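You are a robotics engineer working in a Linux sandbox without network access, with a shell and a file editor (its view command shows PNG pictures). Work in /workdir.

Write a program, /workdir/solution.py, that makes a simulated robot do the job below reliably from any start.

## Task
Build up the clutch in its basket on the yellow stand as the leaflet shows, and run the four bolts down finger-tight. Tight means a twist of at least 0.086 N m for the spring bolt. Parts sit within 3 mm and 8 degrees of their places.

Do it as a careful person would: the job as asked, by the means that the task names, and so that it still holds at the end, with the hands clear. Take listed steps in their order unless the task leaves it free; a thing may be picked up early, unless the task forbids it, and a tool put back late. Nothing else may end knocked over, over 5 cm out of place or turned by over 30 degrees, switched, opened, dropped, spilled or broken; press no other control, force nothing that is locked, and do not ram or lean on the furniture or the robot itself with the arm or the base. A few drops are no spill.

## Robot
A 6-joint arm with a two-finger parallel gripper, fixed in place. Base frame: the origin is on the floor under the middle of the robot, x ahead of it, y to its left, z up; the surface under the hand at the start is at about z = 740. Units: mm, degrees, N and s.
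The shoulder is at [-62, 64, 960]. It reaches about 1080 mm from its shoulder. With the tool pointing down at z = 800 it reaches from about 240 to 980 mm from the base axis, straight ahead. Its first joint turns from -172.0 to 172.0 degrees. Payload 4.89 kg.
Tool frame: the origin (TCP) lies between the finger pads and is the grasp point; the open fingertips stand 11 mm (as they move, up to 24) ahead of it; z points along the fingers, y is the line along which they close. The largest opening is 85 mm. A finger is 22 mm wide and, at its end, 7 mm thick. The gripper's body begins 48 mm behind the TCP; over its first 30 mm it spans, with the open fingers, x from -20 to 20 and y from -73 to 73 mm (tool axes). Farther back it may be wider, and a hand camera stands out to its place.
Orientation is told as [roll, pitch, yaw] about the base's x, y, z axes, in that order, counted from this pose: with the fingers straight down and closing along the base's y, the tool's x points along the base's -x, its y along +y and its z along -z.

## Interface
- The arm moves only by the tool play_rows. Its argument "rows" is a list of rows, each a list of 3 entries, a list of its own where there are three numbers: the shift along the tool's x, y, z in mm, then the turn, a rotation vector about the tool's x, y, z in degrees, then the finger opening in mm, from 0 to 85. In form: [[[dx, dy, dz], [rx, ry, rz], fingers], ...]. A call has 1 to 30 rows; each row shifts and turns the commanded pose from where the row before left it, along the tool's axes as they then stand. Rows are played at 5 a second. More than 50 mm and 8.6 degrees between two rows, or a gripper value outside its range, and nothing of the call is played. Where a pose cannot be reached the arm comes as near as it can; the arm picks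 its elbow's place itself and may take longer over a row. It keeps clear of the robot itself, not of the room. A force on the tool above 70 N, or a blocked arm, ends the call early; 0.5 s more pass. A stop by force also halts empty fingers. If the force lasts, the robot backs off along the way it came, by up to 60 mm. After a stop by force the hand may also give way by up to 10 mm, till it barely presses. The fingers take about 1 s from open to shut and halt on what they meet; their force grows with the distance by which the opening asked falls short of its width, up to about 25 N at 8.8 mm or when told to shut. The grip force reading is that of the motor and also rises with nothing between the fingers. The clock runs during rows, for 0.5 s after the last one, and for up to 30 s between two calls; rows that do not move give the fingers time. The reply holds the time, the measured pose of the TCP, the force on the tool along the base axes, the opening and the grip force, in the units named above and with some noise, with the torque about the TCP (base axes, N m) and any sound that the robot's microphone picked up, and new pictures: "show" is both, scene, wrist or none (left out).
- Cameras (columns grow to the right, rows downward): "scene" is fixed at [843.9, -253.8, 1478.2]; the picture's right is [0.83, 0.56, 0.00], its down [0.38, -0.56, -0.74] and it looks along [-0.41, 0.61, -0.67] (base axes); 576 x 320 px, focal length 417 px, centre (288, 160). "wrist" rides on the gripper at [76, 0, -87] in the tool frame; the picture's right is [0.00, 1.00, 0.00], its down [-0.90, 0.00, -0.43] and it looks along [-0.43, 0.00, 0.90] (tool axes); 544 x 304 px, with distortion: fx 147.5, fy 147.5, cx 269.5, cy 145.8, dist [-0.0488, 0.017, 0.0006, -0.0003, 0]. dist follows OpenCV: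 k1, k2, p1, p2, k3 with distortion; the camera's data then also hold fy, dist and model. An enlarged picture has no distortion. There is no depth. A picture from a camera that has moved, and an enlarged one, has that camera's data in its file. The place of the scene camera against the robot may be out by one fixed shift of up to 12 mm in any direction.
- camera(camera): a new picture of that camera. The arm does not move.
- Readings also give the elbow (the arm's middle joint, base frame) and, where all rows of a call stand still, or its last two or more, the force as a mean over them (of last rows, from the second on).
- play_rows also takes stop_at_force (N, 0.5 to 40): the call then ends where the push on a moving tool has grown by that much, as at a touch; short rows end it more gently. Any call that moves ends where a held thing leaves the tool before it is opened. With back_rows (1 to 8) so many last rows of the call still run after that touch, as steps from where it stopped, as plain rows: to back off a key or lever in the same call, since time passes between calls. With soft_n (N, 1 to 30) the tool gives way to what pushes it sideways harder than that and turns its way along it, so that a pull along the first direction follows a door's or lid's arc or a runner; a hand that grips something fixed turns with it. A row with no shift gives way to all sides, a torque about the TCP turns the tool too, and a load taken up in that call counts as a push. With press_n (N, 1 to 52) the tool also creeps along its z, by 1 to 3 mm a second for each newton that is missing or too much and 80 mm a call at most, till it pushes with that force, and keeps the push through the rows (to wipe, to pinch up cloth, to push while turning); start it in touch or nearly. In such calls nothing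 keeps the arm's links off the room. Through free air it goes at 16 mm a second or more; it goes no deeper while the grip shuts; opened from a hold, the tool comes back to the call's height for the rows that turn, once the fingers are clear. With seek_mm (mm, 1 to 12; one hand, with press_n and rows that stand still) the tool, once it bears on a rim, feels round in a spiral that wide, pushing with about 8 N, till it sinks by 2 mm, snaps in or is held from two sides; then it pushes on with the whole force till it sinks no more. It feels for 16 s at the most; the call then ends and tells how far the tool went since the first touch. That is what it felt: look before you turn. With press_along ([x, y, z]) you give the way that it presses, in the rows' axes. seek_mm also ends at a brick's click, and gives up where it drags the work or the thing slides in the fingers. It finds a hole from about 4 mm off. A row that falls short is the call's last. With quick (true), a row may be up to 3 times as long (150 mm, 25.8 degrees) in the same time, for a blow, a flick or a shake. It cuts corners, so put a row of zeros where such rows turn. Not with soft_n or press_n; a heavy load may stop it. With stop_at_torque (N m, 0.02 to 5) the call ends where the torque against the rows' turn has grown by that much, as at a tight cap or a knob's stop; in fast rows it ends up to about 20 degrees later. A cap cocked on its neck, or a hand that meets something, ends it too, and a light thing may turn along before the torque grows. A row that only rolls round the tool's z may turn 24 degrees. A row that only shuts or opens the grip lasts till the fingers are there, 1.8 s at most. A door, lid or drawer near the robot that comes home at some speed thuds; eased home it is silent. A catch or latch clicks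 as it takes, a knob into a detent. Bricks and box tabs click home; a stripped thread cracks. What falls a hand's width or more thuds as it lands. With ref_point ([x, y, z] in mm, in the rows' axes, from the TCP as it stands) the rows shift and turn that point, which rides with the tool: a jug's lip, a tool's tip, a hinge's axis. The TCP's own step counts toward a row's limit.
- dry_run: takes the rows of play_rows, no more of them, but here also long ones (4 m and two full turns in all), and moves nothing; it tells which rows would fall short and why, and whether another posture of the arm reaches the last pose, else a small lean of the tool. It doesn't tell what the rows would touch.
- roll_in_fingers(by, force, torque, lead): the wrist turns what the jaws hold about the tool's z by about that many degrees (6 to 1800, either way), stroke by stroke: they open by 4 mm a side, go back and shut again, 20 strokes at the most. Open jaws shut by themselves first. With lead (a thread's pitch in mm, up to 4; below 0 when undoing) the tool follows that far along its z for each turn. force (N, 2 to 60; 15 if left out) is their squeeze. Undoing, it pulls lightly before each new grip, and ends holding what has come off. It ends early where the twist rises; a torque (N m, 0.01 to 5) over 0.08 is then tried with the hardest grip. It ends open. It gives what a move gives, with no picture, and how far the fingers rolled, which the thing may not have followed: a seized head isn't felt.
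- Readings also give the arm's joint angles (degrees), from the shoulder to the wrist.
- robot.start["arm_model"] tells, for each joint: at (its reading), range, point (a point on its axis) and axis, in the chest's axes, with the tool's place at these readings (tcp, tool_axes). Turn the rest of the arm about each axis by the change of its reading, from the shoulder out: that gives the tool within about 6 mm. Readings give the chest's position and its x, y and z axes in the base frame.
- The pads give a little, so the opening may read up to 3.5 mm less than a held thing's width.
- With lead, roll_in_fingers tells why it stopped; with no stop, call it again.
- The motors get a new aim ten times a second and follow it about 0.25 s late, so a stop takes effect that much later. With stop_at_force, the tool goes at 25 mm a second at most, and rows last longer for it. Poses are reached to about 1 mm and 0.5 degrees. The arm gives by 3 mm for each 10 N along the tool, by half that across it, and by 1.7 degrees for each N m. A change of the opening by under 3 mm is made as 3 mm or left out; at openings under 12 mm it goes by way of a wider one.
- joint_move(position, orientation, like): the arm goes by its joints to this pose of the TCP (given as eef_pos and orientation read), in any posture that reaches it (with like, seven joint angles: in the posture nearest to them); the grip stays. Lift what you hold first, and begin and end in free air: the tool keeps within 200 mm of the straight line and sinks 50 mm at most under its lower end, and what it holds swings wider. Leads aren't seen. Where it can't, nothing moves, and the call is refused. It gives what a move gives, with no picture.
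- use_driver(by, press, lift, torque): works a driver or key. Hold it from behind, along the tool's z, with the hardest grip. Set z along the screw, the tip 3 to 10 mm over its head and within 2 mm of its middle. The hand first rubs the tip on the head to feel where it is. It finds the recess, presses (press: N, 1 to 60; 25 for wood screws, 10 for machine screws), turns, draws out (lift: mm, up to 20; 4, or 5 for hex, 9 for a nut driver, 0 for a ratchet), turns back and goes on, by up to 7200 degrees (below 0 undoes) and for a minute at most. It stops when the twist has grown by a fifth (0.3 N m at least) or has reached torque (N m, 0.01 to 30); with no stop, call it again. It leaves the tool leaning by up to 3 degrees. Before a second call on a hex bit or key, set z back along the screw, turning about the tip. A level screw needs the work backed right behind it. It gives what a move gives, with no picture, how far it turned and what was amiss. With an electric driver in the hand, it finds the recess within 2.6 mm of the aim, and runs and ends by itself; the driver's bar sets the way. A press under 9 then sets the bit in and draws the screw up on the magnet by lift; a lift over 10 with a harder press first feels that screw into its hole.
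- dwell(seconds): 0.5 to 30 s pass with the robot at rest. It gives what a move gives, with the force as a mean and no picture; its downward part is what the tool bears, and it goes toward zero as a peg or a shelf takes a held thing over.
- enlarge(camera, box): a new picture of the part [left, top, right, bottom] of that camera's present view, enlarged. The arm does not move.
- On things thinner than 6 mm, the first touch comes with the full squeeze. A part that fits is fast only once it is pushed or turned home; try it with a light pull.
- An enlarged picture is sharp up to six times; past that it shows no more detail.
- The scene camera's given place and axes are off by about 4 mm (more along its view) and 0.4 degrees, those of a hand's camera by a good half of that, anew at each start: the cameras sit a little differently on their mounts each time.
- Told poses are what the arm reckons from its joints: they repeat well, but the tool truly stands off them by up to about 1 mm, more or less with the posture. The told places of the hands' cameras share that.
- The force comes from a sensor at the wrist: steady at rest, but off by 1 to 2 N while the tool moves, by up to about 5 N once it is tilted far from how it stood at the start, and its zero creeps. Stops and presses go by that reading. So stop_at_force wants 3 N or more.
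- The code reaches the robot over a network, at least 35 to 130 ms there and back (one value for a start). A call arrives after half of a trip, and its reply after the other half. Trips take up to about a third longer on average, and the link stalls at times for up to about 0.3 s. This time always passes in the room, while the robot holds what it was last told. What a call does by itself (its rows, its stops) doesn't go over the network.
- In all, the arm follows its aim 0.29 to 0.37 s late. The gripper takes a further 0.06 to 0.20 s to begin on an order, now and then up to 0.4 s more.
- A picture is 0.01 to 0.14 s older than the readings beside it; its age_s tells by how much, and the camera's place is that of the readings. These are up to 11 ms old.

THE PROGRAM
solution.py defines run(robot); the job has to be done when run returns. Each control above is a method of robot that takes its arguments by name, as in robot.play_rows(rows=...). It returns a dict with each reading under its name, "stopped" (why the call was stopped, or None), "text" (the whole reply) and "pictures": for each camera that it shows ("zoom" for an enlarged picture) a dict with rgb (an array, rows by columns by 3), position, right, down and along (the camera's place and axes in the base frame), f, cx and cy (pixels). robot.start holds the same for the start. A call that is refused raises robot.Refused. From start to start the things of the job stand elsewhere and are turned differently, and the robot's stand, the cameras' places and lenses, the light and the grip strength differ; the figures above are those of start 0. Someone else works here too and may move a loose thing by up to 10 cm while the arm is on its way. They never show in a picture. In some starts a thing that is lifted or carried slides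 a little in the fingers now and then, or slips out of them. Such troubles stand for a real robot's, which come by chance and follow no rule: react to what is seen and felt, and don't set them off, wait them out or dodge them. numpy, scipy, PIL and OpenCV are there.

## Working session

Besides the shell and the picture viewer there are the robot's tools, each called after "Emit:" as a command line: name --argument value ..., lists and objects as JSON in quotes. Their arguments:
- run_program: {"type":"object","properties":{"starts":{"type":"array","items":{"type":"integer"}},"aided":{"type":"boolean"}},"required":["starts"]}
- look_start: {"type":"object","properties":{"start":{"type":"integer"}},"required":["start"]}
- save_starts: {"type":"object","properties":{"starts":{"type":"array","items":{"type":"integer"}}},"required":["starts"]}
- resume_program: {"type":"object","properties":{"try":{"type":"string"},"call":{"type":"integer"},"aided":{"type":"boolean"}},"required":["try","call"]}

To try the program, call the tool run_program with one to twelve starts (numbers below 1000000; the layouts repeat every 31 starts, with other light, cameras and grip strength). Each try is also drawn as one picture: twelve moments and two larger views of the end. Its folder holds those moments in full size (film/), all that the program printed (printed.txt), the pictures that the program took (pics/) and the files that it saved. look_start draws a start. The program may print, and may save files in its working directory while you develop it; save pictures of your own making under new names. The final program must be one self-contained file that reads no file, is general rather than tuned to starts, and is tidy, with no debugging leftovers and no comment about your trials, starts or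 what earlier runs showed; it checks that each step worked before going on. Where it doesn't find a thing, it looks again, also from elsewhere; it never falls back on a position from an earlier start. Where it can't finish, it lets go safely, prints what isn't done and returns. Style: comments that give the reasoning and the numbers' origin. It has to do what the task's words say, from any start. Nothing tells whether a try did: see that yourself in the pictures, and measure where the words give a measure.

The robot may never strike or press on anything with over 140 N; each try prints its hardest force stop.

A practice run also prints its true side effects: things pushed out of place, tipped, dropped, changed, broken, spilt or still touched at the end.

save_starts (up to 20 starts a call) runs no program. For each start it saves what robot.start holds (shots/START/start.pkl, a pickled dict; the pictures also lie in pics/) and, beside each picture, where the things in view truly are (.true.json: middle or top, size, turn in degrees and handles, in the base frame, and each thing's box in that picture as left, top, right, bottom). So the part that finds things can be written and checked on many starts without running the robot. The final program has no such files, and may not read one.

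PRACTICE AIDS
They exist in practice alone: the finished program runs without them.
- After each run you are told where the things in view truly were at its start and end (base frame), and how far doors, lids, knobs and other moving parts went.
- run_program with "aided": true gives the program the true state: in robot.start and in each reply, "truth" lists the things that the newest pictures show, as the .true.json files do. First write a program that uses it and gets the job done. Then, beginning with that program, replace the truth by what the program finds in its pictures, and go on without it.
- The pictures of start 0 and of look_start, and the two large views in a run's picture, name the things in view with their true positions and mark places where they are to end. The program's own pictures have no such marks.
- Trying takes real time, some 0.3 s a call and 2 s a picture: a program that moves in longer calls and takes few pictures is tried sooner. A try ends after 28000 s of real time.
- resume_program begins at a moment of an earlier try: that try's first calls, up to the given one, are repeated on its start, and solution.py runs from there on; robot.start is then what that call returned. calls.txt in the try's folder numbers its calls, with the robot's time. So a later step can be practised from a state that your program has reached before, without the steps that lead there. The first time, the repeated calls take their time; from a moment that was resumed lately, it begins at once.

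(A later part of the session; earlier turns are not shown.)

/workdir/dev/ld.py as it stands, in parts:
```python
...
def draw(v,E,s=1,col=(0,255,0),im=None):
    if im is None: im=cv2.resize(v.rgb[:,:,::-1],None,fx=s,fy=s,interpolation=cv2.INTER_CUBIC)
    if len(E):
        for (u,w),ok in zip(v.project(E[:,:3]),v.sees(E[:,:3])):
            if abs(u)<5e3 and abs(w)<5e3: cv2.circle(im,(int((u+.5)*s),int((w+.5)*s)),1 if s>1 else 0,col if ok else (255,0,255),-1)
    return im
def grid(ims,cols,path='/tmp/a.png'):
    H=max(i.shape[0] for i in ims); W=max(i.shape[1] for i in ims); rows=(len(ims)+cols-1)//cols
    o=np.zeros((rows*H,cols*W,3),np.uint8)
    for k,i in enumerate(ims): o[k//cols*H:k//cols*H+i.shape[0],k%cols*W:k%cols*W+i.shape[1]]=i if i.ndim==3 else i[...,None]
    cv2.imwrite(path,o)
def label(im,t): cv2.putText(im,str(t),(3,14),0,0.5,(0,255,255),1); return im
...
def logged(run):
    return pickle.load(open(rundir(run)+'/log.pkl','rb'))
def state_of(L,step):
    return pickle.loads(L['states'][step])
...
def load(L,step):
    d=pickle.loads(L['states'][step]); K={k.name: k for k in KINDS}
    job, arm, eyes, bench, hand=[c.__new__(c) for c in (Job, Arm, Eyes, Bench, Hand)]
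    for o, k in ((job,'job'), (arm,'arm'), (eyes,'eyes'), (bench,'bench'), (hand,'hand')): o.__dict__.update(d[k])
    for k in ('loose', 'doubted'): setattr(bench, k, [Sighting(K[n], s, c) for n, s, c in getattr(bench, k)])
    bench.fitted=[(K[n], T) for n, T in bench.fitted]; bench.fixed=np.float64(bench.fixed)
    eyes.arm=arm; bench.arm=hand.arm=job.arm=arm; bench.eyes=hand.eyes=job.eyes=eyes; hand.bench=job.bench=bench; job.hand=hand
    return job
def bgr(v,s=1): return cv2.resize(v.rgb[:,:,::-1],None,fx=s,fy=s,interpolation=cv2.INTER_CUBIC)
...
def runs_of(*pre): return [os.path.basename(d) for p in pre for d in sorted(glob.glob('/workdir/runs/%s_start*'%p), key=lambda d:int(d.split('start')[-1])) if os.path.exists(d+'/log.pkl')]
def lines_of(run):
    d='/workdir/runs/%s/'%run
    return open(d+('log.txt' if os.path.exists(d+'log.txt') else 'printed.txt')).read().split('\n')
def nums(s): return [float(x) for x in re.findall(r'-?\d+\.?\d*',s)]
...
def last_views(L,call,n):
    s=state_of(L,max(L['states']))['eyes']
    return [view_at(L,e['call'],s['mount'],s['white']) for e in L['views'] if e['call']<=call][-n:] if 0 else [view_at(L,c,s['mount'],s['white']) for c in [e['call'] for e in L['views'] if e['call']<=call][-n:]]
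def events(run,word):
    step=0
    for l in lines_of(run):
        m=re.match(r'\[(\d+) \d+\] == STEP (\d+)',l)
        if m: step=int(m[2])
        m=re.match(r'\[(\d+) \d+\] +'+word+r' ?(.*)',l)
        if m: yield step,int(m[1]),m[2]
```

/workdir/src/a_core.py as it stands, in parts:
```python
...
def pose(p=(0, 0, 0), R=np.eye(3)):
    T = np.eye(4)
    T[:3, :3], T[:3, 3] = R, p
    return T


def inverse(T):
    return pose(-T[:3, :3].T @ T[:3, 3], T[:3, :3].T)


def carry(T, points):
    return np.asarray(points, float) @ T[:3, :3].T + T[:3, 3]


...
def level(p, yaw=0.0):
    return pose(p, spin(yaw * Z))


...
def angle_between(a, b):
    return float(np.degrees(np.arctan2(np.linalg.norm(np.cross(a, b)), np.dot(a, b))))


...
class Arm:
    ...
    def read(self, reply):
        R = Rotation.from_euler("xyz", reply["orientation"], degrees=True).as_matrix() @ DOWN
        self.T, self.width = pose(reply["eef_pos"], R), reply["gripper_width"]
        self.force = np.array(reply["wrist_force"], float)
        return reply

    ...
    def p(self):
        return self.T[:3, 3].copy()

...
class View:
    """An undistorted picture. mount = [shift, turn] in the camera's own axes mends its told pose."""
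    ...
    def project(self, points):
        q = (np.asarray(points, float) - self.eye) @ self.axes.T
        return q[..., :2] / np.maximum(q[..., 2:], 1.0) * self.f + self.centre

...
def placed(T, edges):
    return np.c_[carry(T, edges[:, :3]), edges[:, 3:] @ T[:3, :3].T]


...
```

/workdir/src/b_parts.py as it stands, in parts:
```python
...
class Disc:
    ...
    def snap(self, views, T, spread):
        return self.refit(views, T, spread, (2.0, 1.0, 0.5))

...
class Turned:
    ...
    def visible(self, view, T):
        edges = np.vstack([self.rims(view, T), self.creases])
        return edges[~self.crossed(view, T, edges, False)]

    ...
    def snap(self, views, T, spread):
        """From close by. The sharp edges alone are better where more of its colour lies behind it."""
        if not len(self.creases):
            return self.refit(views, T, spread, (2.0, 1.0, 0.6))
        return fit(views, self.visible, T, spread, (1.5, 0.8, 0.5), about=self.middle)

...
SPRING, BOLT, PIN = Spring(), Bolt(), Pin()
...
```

View /tmp/a.png

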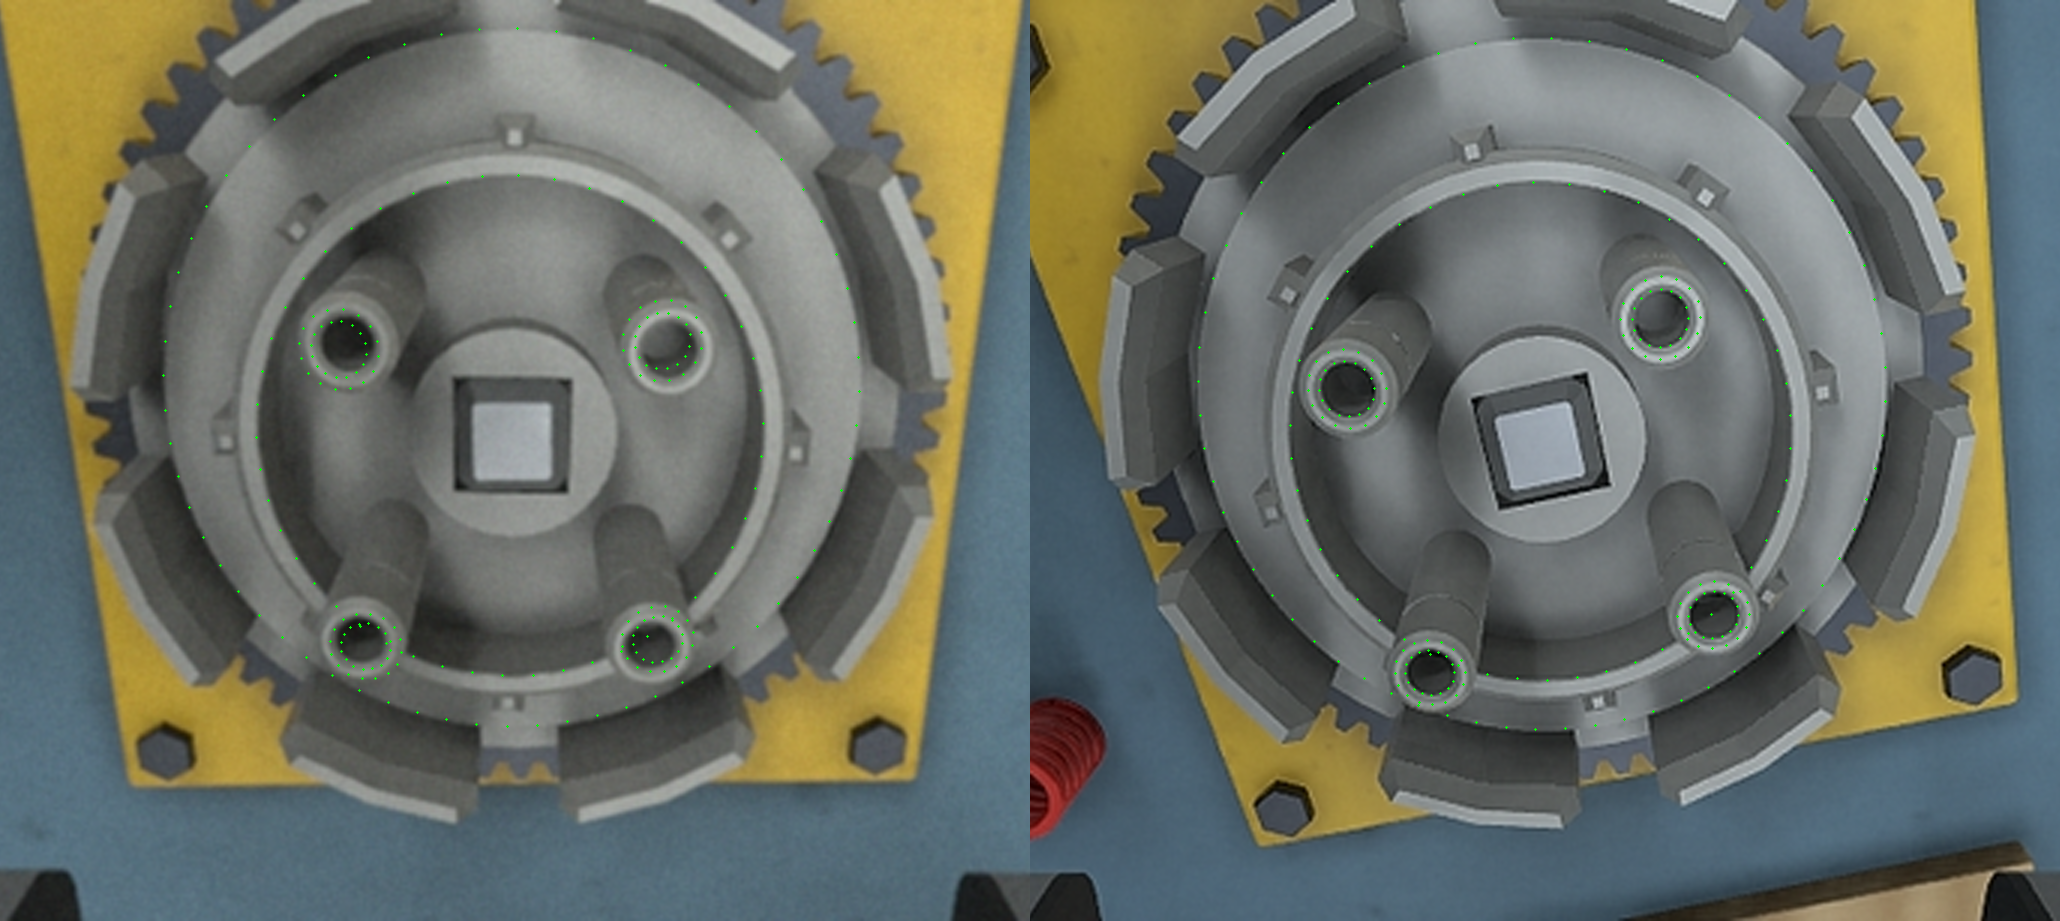

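```bash
cd /workdir; for s in 5 6; do grep -E "survey|locate bolt" runs/017_start$s/printed.txt | sed 's/fric([^)]*)//g; s/stee([^)]*)//g; s/spri([^)]*)//g' | cut -c1-200; done; cat > /tmp/t.py <<'E'
exec(open('dev/ld.py').read())
ims=[]
for run in runs_of('017'):
    ev=[e for e in events(run,'TROUBLE') if 'swung' in e[2]]
    if ev:
        L=logged(run)
        for st,call,_ in ev: ims.append(label(bgr(last_views(L,call,1)[0],2)[:,200:900],'%s %d'%(run,call)))
grid(ims,4)
E
python3 /tmp/t.py; grep -h -B4 "TROUBLE the bolt has swung" runs/017_start*/printed.txt | grep -E "grip|picked" | cut -c1-120
```

```text
[30 53] survey thru(149,334 1.05) hub(280,217 0.82)      pres(626,417 1.09)     bolt(679,269 0.95) bolt(635,314 0.84) bolt(840,179 0.69) bolt(590,331 0.63) lift(709,227 0.91) leaflet
[235 474] survey     bolt(683,268 0.94) bolt(590,331 0.93) bolt(632,316 0.89) bolt(841,178 0.72) lift(714,228 0.90) leaflet
[341 697]  locate bolt [683. 269.] -> [681.7 270.9 750.6] y32.7 t0.8 mid [681.8 270.7 763.4] 0.93 TRUE [682.0, 272.0, 764.0] y3.0 t0 z[751.0, 777.0]
[371 898]  locate bolt [590. 332.] -> [604.5 321.8 763.2] y22.9 t108.6 mid [594.9 329.2 759.1] 0.83 TRUE [632.0, 317.0, 764.0] y3.0 t0 z[751.0, 777.0]
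[389 938]  locate bolt [616. 406.] -> [621.5 395.3 750.2] y-0.8 t61.2 mid [616.7 405.4 756.3] 0.86 TRUE [632.0, 317.0, 764.0] y3.0 t0 z[751.0, 777.0]
[407 979]  locate bolt [616. 406.] -> [603.5 404.  751.4] y8.5 t62.8 mid [614.9 404.3 757.2] 0.87 TRUE [632.0, 317.0, 764.0] y3.0 t0 z[751.0, 777.0]
[436 1186]  locate bolt [633. 316.] -> [631.7 316.5 750.8] y33.7 t0.7 mid [631.7 316.3 763.6] 0.92 TRUE [632.0, 317.0, 764.0] y3.0 t0 z[751.0, 777.0]
[462 1393]  locate bolt [842. 179.] -> [857.8 184.6 742. ] y16.7 t71.6 mid [847.  179.1 746. ] 0.57 TRUE [435.0, 417.0, 816.0] y65.0 t0 z[803.0, 829.0]
[476 1414] survey bolt(-138,602 0.31) lift(712,227 0.75) leaflet
[482 1430]  locate bolt [-138.  603.] -> [-141.5  599.7  741.3] y35.2 t10.2 mid [-141.1  597.5  753.9] 0.31 TRUE [399.0, 423.0, 816.0] y105.0 t0 z[803.0, 829.0]
[496 1453] survey bolt(-16,501 0.48) lift(717,231 0.84) leaflet
[503 1471]  locate bolt [-16. 501.] -> [-14.2 501.7 753. ] y19.6 t104.5 mid [-25.6 496.9 749.8] 0.17 TRUE [399.0, 423.0, 816.0] y105.0 t0 z[803.0, 829.0]
[517 1493] survey bolt(840,182 0.24) lift(709,227 0.83) leaflet
[523 1505]  locate bolt [840. 182.] -> [856.8 183.5 742.9] y32.8 t66.7 mid [846.1 178.6 747.9] 0.57 TRUE [435.0, 417.0, 816.0] y65.0 t0 z[803.0, 829.0]
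[537 1525] survey bolt(842,178 0.12) lift(714,228 0.89) leaflet
[543 1541]  locate bolt [842. 179.] -> [856.8 183.9 742.8] y34.0 t67.3 mid [846.2 178.8 747.7] 0.60 TRUE [435.0, 417.0, 816.0] y65.0 t0 z[803.0, 829.0]
[562 1583]  locate bolt [615. 404.] -> [621.  394.7 750.5] y4.4 t59.9 mid [615.4 404.2 756.9] 0.90 TRUE [435.0, 417.0, 816.0] y65.0 t0 z[803.0, 829.0]
[30 53] survey thru(158,340 1.02) hub(242,229 0.95)      pres(606,415 1.10)     bolt(631,226 0.80) bolt(779,187 0.74) bolt(656,284 0.60) bolt(-42,485 0.39) lift(599,300 0.88) leaflet
[239 480] survey     bolt(633,225 0.77) bolt(657,282 0.66) bolt(774,186 0.65) bolt(409,206 0.50) lift(595,302 0.86) leaflet
[341 696] survey  bolt(658,284 0.86) bolt(634,227 0.76) bolt(776,189 0.51) bolt(-136,608 0.34) lift(593,299 0.83) leaflet
[369 754]  locate bolt [658. 284.] -> [676.  283.9 763. ] y2.7 t109.0 mid [663.9 283.4 758.9] 0.82 TRUE [663.0, 282.0, 759.0] y122.0 t109 z[742.0, 775.0]
[388 796]  locate bolt [596. 381.] -> [601.3 373.1 750.9] y3.9 t61.5 mid [595.6 382.8 757.1] 0.82 TRUE [595.0, 382.0, 757.0] y-3.0 t63 z[739.0, 774.0]
[406 830]  locate bolt [634. 227.] -> [618.  228.9 763.3] y50.5 t110.0 mid [629.8 226.9 758.9] 0.87 TRUE [778.0, 186.0, 750.0] y151.0 t113 z[733.0, 767.0]
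[424 869]  locate bolt [596. 382.] -> [586.1 375.9 763.6] y36.1 t110.0 mid [595.9 382.9 759.2] 0.86 TRUE [570.0, 418.0, 762.0] y86.0 t180 z[749.0, 775.0]
[439 898]  locate bolt [777. 190.] -> [778.2 198.8 755.5] y32.2 t113.1 mid [779.2 187.1 750.5] 0.69 TRUE [778.0, 186.0, 750.0] y151.0 t113 z[733.0, 767.0]
[456 937]  locate bolt [596. 381.] -> [586.6 388.6 750.4] y25.8 t61.5 mid [596.3 383.  756.5] 0.86 TRUE [596.0, 382.0, 757.0] y-85.0 t63 z[739.0, 774.0]
[487 1164]  locate bolt [-136.  608.] -> [-142.2  603.   740.8] y18.0 t14.1 mid [-140.3  600.6  753.2] 0.25 TRUE [389.0, 384.0, 816.0] y-113.0 t0 z[803.0, 829.0]
[502 1189] survey bolt(-23,492 0.85) bolt(570,422 0.73) bolt(598,408 0.62) lift(596,306 0.86) leaflet
[509 1208]  locate bolt [-24. 493.] -> [-26.  489.4 740.3] y-4.8 t41.7 mid [-34.1 492.1 749.8] 0.13 TRUE [389.0, 384.0, 816.0] y-113.0 t0 z[803.0, 829.0]
[518 1226]  locate bolt [570. 422.] -> [570.8 419.1 776. ] y-66.3 t179.4 mid [570.8 419.  763.2] 0.82 TRUE [570.0, 418.0, 762.0] y86.0 t180 z[749.0, 775.0]
[536 1267]  locate bolt [245. 324.] -> [244.6 325.1 776. ] y163.3 t179.8 mid [244.6 325.1 763.2] 0.78 TRUE [244.0, 324.0, 762.0] y-157.0 t180 z[749.0, 775.0]
[553 1305]  locate bolt [245. 324.] -> [252.4 316.3 762.9] y0.4 t109.7 mid [246.3 326.7 758.6] 0.87 TRUE [245.0, 325.0, 759.0] y-120.0 t109 z[742.0, 775.0]
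[573 1349]  locate bolt [245. 323.] -> [234.9 330.8 750.2] y52.6 t61.2 mid [244.4 324.8 756.4] 0.85 TRUE [244.0, 323.0, 757.0] y41.0 t63 z[739.0, 774.0]
[602 1567]  locate bolt [599. 409.] -> [581.9 414.3 763.4] y-14.0 t109.5 mid [593.5 411.2 759.1] 0.90 TRUE [425.0, 346.0, 816.0] y-16.0 t0 z[803.0, 829.0]
[619 1605]  locate bolt [596. 381.] -> [589.6 373.9 750.5] y24.5 t61.3 mid [594.6 383.9 756.6] 0.84 TRUE [425.0, 346.0, 816.0] y-16.0 t0 z[803.0, 829.0]
[652 1815] survey bolt(-43,485 0.47) lift(599,300 0.88) leaflet
[659 1833]  locate bolt [-43. 485.] -> [-44.9 497.3 758.3] y34.0 t127.6 mid [-46.5 487.3 750.5] 0.24 TRUE [388.0, 383.0, 816.0] y-112.0 t0 z[803.0, 829.0]
[673 1855] survey bolt(409,208 0.47) lift(595,302 0.87) leaflet
[679 1869]  locate bolt [410. 208.] -> [404.4 190.8 754.4] y3.4 t109.7 mid [410.1 201.4 750. ] 0.69 TRUE [425.0, 346.0, 816.0] y-16.0 t0 z[802.0, 829.0]
[697 1906]  locate bolt [595. 383.] -> [589.  374.2 750. ] y21.7 t60.1 mid [593.8 384.2 756.4] 0.88 TRUE [425.0, 346.0, 816.0] y-16.0 t0 z[802.0, 829.0]
[486 1176]  grip yaw -35 lean -50 w13.0 seat True merit 2.0 H [ 4.   0.  41.7] askew 11
[492 1191]  picked w12.0
[455 1120]  grip yaw 75 lean -0 w13.0 seat True merit 2.6 H [-0.2 -0.  42.1] askew 1
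[461 1134]  picked w13.6
[504 1376]  grip yaw 60 lean -0 w13.0 seat True merit 2.6 H [-0.2  0.  42.1] askew 1
[512 1393]  picked w12.1
[453 1226]  grip yaw 57 lean -50 w13.0 seat True merit 1.6 H [ 4.1  0.  42.7] askew 11
[461 1243]  picked w14.1
[526 1528]  grip yaw -62 lean -50 w13.0 seat True merit 1.6 H [ 3.9  0.  42.7] askew 11
[534 1546]  picked w14.1
[519 1404]  grip yaw 4 lean -50 w13.0 seat True merit 1.6 H [ 4.3  0.  42.6] askew 12
[525 1418]  picked w11.9
[540 1452]  grip yaw 37 lean -62 w13.0 seat True merit 2.0 H [ 0.   0.  42.1] askew 0
[546 1467]  picked w11.9
```

View /tmp/a.png

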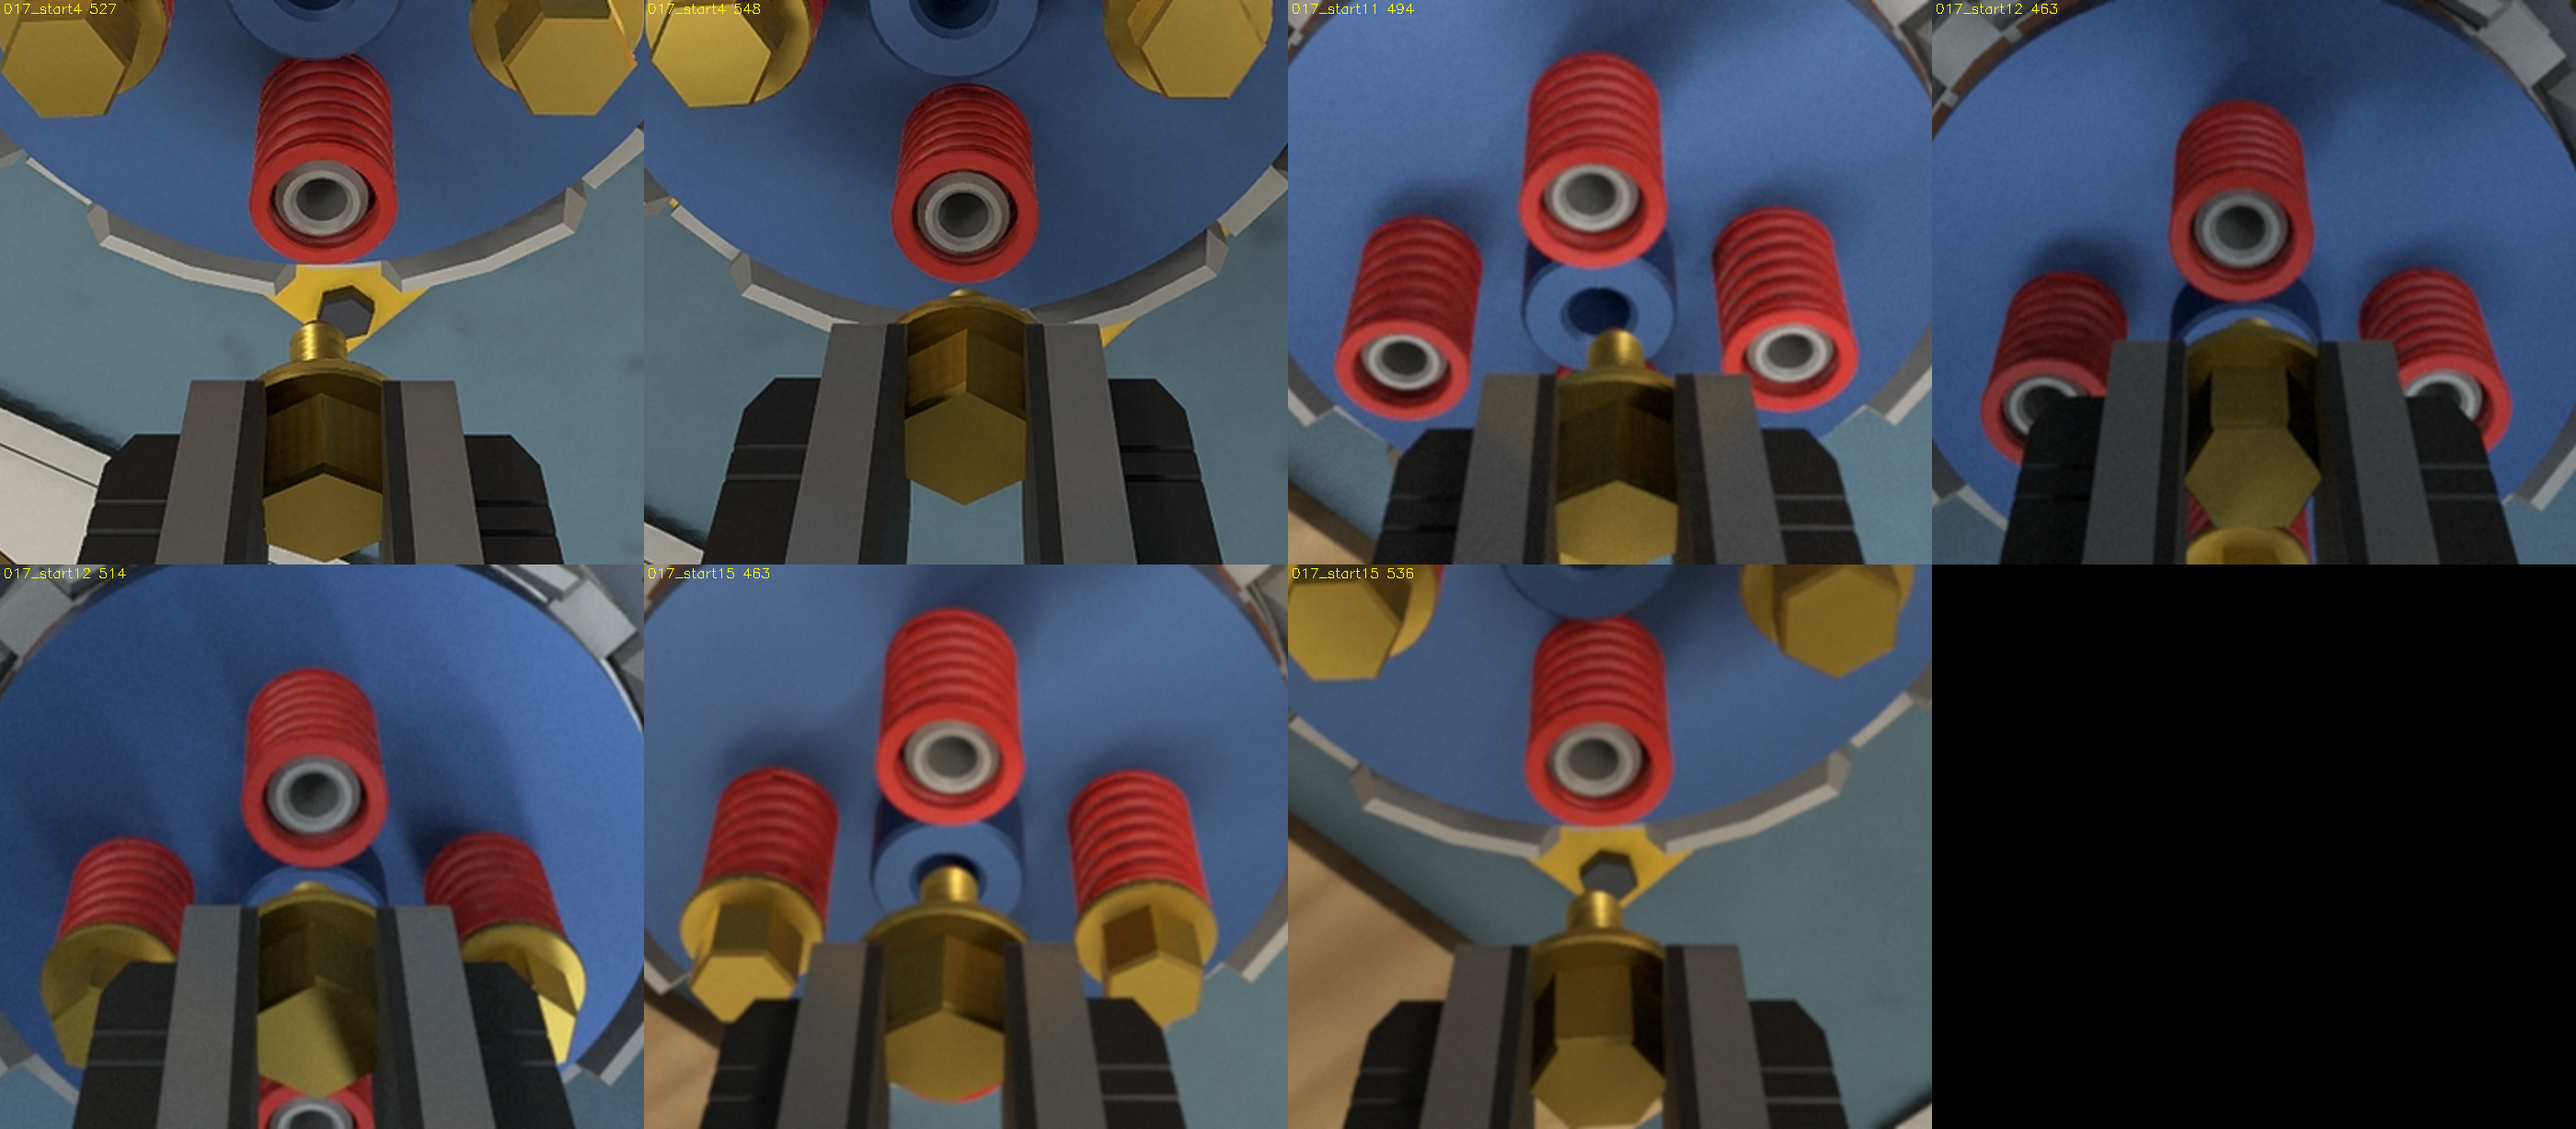

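```bash
cd /workdir; grep -h -B1 -A0 "in hand" runs/017_start*/printed.txt | grep "in hand" | grep "z\[8[1-9]" | head -0; cat > /tmp/ih.py <<'E'
exec(open('dev/ld.py').read())
# collect in-hand cases: (run, call, kind, H nominal, width)
cases=[]
for run in runs_of('015','017'):
    L=None; g=None; w=None; kind=None
    for l in lines_of(run):
        m=re.match(r'\[(\d+) \d+\] +(.*)',l)
        if not m: continue
        c,t=int(m[1]),m[2]
        if t.startswith('locate'): kind=[k for k in K if t[7:].startswith(k)][0]
        if t.startswith('grip'): g=t
        if t.startswith('picked'): w=nums(t)[0]; first=True
        if (t.startswith('in hand') or 'swung' in t and 'TROUBLE' in t) and first:
            first=False
            L=L or logged(run)
            v=last_views(L,c,1)[0]
            n=nums(g); 
            cases.append(dict(run=run,call=c,kind=kind,grip=g,width=w,text=t,e=[e for e in L['views'] if e['call']<=c][-1],eyes=state_of(L,max(L['states']))['eyes']))
for c in cases: c['eyes']={k:c['eyes'][k] for k in ('mount','white')}
pickle.dump(cases,open('dev/inhand.pkl','wb')); print(len(cases))
for c in cases:
    if c['kind']=='bolt': print(c['run'][:3],c['run'][9:],c['call'],c['grip'][5:].replace('seat True merit',''),c['width'],c['text'][14:62])
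E
python3 /tmp/ih.py
```

```text
231
015 0 353 yaw 15 lean -0 w13.0  2.6 H [ 0.2  0.  42.1] askew 1 11.9 [1.72 0.87 0.27] [-0.4  0.3  0.2] share 0.65
015 0 381 yaw 15 lean -0 w13.0  2.6 H [-0.2  0.  42.1] askew 1 11.9 [0.25 1.15 0.24] [0.4 0.6 0.3] share 0.91
015 0 428 yaw -64 lean -50 w13.0  1.6 H [ 4.2  0.  42.7] askew 12 11.9 [-1.3   0.85  0.  ] [1.3 0.5 0.5] share 0.88
015 0 477 yaw 28 lean -50 w13.0  1.6 H [ 3.9  0.  42.7] askew 11 13.6 [ 0.49  0.33 -0.07] [ 1.3  1.1 -1.4] share 0.77
015 1 587 yaw 59 lean -50 w13.0  1.6 H [ 4.  -0.  42.7] askew 11 13.7 [-0.85  0.32 -0.5 ] [-1.   1.6  0.4] share 0.86
015 1 653 yaw -58 lean -50 w13.0  1.6 H [ 4.6  0.  42.6] askew 13 11.8 [-0.5  -0.33 -0.05] [ 0.4 -0.3 -0.7] share 0.78
015 1 723 yaw 58 lean -50 w13.0  1.6 H [ 4.2  0.  42.7] askew 12 11.8 [-1.15 -0.03  0.05] [-0.2 -0.4 -0.2] share 0.97
015 1 798 yaw 67 lean -50 w13.0  2.0 H [ 3.7 -0.  41.8] askew 10 11.8 [ 0.16 -0.27 -0.16] [ 0.1  3.4 -0.4] share 0.80
015 2 415 yaw 15 lean -0 w13.0  2.6 H [-0.1  0.  42.1] askew 0 12.0 [-0.41 -0.82  0.1 ] [-0.4 -0.5  0. ] share 0.77
015 2 444 yaw 15 lean -0 w13.0  2.6 H [-0.4  0.  42.1] askew 1 12.0 [-0.24 -0.87 -0.05] [-0.6  1.4 -0.1] share 0.91
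015 2 473 yaw 30 lean -0 w13.0  2.6 H [-0.2 -0.  42.1] askew 0 14.0 [ 0.12 -0.44 -0.14] [-0.4  1.4  0.5] share 0.73
015 2 517 yaw -32 lean -60 w13.0  2.0 H [ 0.7  0.  42.1] askew 2 12.0 [ 0.56 -0.79  0.42] [ 0.3  0.5 -0.8] share 0.88
017 4 434 yaw -5 lean -50 w13.0  1.4 H [ 1.3  0.  42.6] askew 12 11.9 [ 0.34  0.82 -0.06] [-0.2  0.2 -2. ] share 0.62 
017 4 480 yaw -2 lean -50 w13.0  1.6 H [ 4.2  0.  42.7] askew 12 11.9 [-0.66  0.2  -0.07] [0.9 0.1 0.7] share 0.75 at 
017 4 527 yaw 4 lean -50 w13.0  1.6 H [ 4.3  0.  42.6] askew 12 11.9 lt has swung in the fingers | last refit ('bolt'
017 4 548 yaw 37 lean -62 w13.0  2.0 H [ 0.   0.  42.1] askew 0 11.9 lt has swung in the fingers | last refit ('bolt'
017 4 570 yaw -36 lean -60 w13.0  2.0 H [ 0.8  0.  42.1] askew 2 11.9 [-0.21  1.22 -0.08] [0.4 0.4 1.3] share 0.85 at 
017 4 637 yaw -2 lean -50 w13.0  1.6 H [ 4.2  0.  42.7] askew 12 11.9 [0.88 1.08 0.04] [0.4 0.  0.9] share 0.65 at [58
017 5 351 yaw 15 lean -0 w13.0  2.6 H [ 0.  -0.  42.1] askew 0 12.2 [ 0.44 -0.88 -0.12] [ 0.1  0.1 -0.9] share 0.91 
017 5 416 yaw 1 lean -50 w13.0  1.6 H [ 4.6  0.  42.6] askew 13 13.4 [ 0.26 -0.28 -0.28] [-10.2   0.5 -41.1] share 0.
017 5 444 yaw 15 lean -0 w13.0  2.6 H [-0.1 -0.  42.1] askew 0 12.2 [-0.1  -0.77 -0.04] [ 0.4  0.6 -2.1] share 0.75 
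017 5 572 yaw -239 lean -50 w13.0  2.0 H [ 3.6  0.  41.8] askew 10 14.1 [ 0.18 -0.96 -0.14] [ -4.1   1.1 -26.3] share 0.
017 6 464 yaw -30 lean -50 w13.0  1.6 H [ 4.1  0.  42.7] askew 11 13.5 [-1.    0.91 -0.14] [ -3.4   1.  -17.8] share 0.
017 6 583 yaw -32 lean -50 w13.0  2.0 H [ 4.   0.  41.7] askew 11 12.0 [-0.38  1.22 -0.01] [0.6 0.7 3.8] share 0.82 at 
017 6 627 yaw 64 lean -60 w13.0  1.8 H [-2.5  0.  42.1] askew 1 12.0 [ 1.38  1.16 -0.08] [-0.2  0.6  4.8] share 0.74 
017 6 706 yaw 64 lean -60 w13.0  1.8 H [-3.   0.  42.1] askew 0 12.0 [ 1.19  1.06 -0.12] [-0.1  0.9  3.5] share 0.69 
017 8 392 yaw -31 lean -60 w13.0  1.8 H [-3.   0.  42.1] askew 0 13.7 [ 0.12 -0.68 -0.33] [0.2 0.2 1.2] share 0.69 at 
017 8 442 yaw 89 lean -50 w13.0  1.6 H [ 4.3 -0.  42.6] askew 12 12.1 [ 0.42 -0.78 -0.25] [-0.5  0.8 -0. ] share 0.87 
017 8 490 yaw 89 lean -50 w13.0  1.6 H [ 4.2 -0.  42.7] askew 12 12.1 [ 0.25 -0.2  -0.16] [-0.2  0.2 -2.3] share 0.79 
017 8 520 yaw -56 lean -63 w13.0  1.8 H [-2.3  0.  42.1] askew 2 12.1 [ 0.73 -0.48  0.12] [ 0.5 -0.6  3.8] share 0.73 
017 9 410 yaw 29 lean -50 w13.0  1.6 H [ 4.3  0.  42.6] askew 12 13.6 [ 0.27  0.69 -0.32] [0.9 1.  3.2] share 0.82 at 
017 9 461 yaw -61 lean -50 w13.0  1.6 H [ 4.3  0.  42.6] askew 12 12.0 [ 0.4   1.3  -0.14] [ 0.3  0.9 -0.1] share 0.92 
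017 9 508 yaw -31 lean -60 w13.0  2.0 H [ 0.3  0.  42.1] askew 1 12.4 [-1.01  0.37  0.16] [0.  0.4 1.8] share 0.82 at 
017 9 553 yaw -25 lean -61 w13.0  2.0 H [ 0.   0.  42.1] askew 0 12.0 [ 0.87  0.85 -0.17] [-0.1  0.2 -2.9] share 0.86 
017 11 429 yaw -29 lean -60 w13.0  1.8 H [-2.6  0.  42.1] askew 1 13.5 [-1.56  0.74  0.03] [ -0.1  -0.  -20.1] share 0.
017 11 494 yaw -35 lean -50 w13.0  2.0 H [ 4.   0.  41.7] askew 11 12.0 lt has swung in the fingers | last refit ('bolt'
017 11 515 yaw 65 lean -62 w13.0  1.8 H [-3.   0.  42.1] askew 0 12.0 [0.97 0.88 0.23] [-0.4 -0.6  3.2] share 0.75 at 
017 11 561 yaw -65 lean -60 w13.0  1.8 H [-2.6  0.  42.1] askew 1 12.0 [-1.55  0.89 -0.25] [-0.  -0.2 -1.1] share 0.75 
017 12 436 yaw 60 lean -0 w13.0  2.6 H [-0.1  0.  42.1] askew 0 12.1 [-0.73 -1.23  0.01] [ 0.   0.5 -1.8] share 0.88 
017 12 463 yaw 75 lean -0 w13.0  2.6 H [-0.2 -0.  42.1] askew 1 13.6 lt has swung in the fingers | last refit ('bolt'
017 12 484 yaw 90 lean -0 w13.0  2.6 H [-0.4  0.  42.1] askew 1 13.6 [-0.33 -0.72 -0.08] [-0.3  1.2  0.3] share 0.66 
017 12 514 yaw 60 lean -0 w13.0  2.6 H [-0.2  0.  42.1] askew 1 12.1 lt has swung in the fingers | last refit ('bolt'
017 12 535 yaw 90 lean -0 w13.0  2.6 H [-0.3  0.  42.1] askew 1 12.1 [-0.5  -0.73 -0.13] [  0.2   0.  -13.1] share 0.
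017 12 580 yaw -269 lean -50 w13.0  1.6 H [ 3.9  0.  42.7] askew 11 13.6 [-2.27 -0.89  0.1 ] [ 0.5 -0.5  2.1] share 0.71 
017 14 366 yaw 59 lean -50 w13.0  2.0 H [ 3.7  0.  41.8] askew 10 13.6 [ 1.91  0.8  -0.26] [ -7.2   1.2 -40. ] share 0.
017 14 411 yaw -237 lean -50 w13.0  1.6 H [ 4.1 -0.  42.7] askew 11 12.0 [ 0.78  1.2  -0.01] [0.5 0.1 5.5] share 0.69 at 
017 14 459 yaw 28 lean -50 w13.0  1.6 H [ 4.3  0.  42.6] askew 12 13.6 [-0.52  1.18 -0.07] [ -4.5   0.1 -18.6] share 0.
017 14 619 yaw 65 lean -50 w13.0  1.6 H [ 4.1  0.  42.7] askew 11 12.0 [ 1.47  1.26 -0.03] [0.4 0.6 3.1] share 0.89 at 
017 15 366 yaw 15 lean -0 w13.0  2.6 H [ 0.6  0.  42.1] askew 2 12.4 [ 1.24  0.9  -0.15] [ 0.  -0.   5.5] share 0.66 
017 15 412 yaw -55 lean -50 w13.0  1.6 H [ 4.   0.  42.7] askew 11 12.0 [-1.08  1.25 -0.17] [-1.   0.8 -1.5] share 0.68 
017 15 463 yaw 57 lean -50 w13.0  1.6 H [ 4.1  0.  42.7] askew 11 14.1 lt has swung in the fingers | last refit ('bolt'
017 15 486 yaw 24 lean -50 w13.0  1.6 H [ 4.2 -0.  42.7] askew 12 12.0 [ 0.2   1.13 -0.04] [0.  0.  4.3] share 0.69 at 
017 15 536 yaw -62 lean -50 w13.0  1.6 H [ 3.9  0.  42.7] askew 11 14.1 lt has swung in the fingers | last refit ('bolt'
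017 15 558 yaw 32 lean -50 w13.0  1.6 H [ 4.4 -0.  42.6] askew 12 14.1 [ 0.08  0.85 -0.26] [ -4.4   1.  -19.5] share 0.
```

```bash
cd /workdir; cat >> dev/ld.py <<'E'
def case_view(c):
    e=c['e']; told=e['told']
    return View(dict(rgb=cv2.imdecode(e['png'],1),f=e['f'],cx=e['centre'][0],cy=e['centre'][1],position=told[:3,3],right=told[:3,0],down=told[:3,1],along=told[:3,2]),c['eyes']['mount'],c['eyes']['white'],e['hand'],e['opening'])
def nominal(c):
    n=nums(c['grip']); p=np.array(n[-4:-1]); a=np.radians(n[-1])*(1 if p[0]>0.65 and n[-1]>3 else 0)
    z=np.array([-np.sin(a),0,-np.cos(a)]); return pose(p,np.array([Y,np.cross(z,Y),z]).T)
E
cat > /tmp/t.py <<'E'
exec(open('dev/ld.py').read())
cs=[c for c in pickle.load(open('dev/inhand.pkl','rb')) if c['kind']=='bolt']
sel=[c for c in cs if 'swung' in c['text']]+[c for c in cs if (c['run'],c['call']) in (('017_start4',434),)]
ims=[]
for c in sel:
    v=case_view(c); H=nominal(c)@level((0,0,0),0 if c['width']<12.9 else 30)
    T,s=BOLT.snap([v],v.hand@H,[1.5,1.5,.7,1.5,1.5,8])
    h=inverse(v.hand)@T
    im=draw(v,placed(T,BOLT.visible(v,T)),s=4); u=v.project(carry(T,BOLT.middle))*4
    im=(255*(im/255.)**0.6).astype(np.uint8)
    y0=int(min(max(u[1]-280,0),im.shape[0]-600)); x0=int(u[0]-250)
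    ims.append(label(im[y0:y0+600,x0:x0+500].copy(),'%s %d %.2f sw%.1f %s'%(c['run'],c['call'],s,angle_between(h[:3,2],H[:3,2]),(h-H)[:3,3].round(1))))
grid(ims,4)
E
python3 /tmp/t.py
```

```text
(no output)
```

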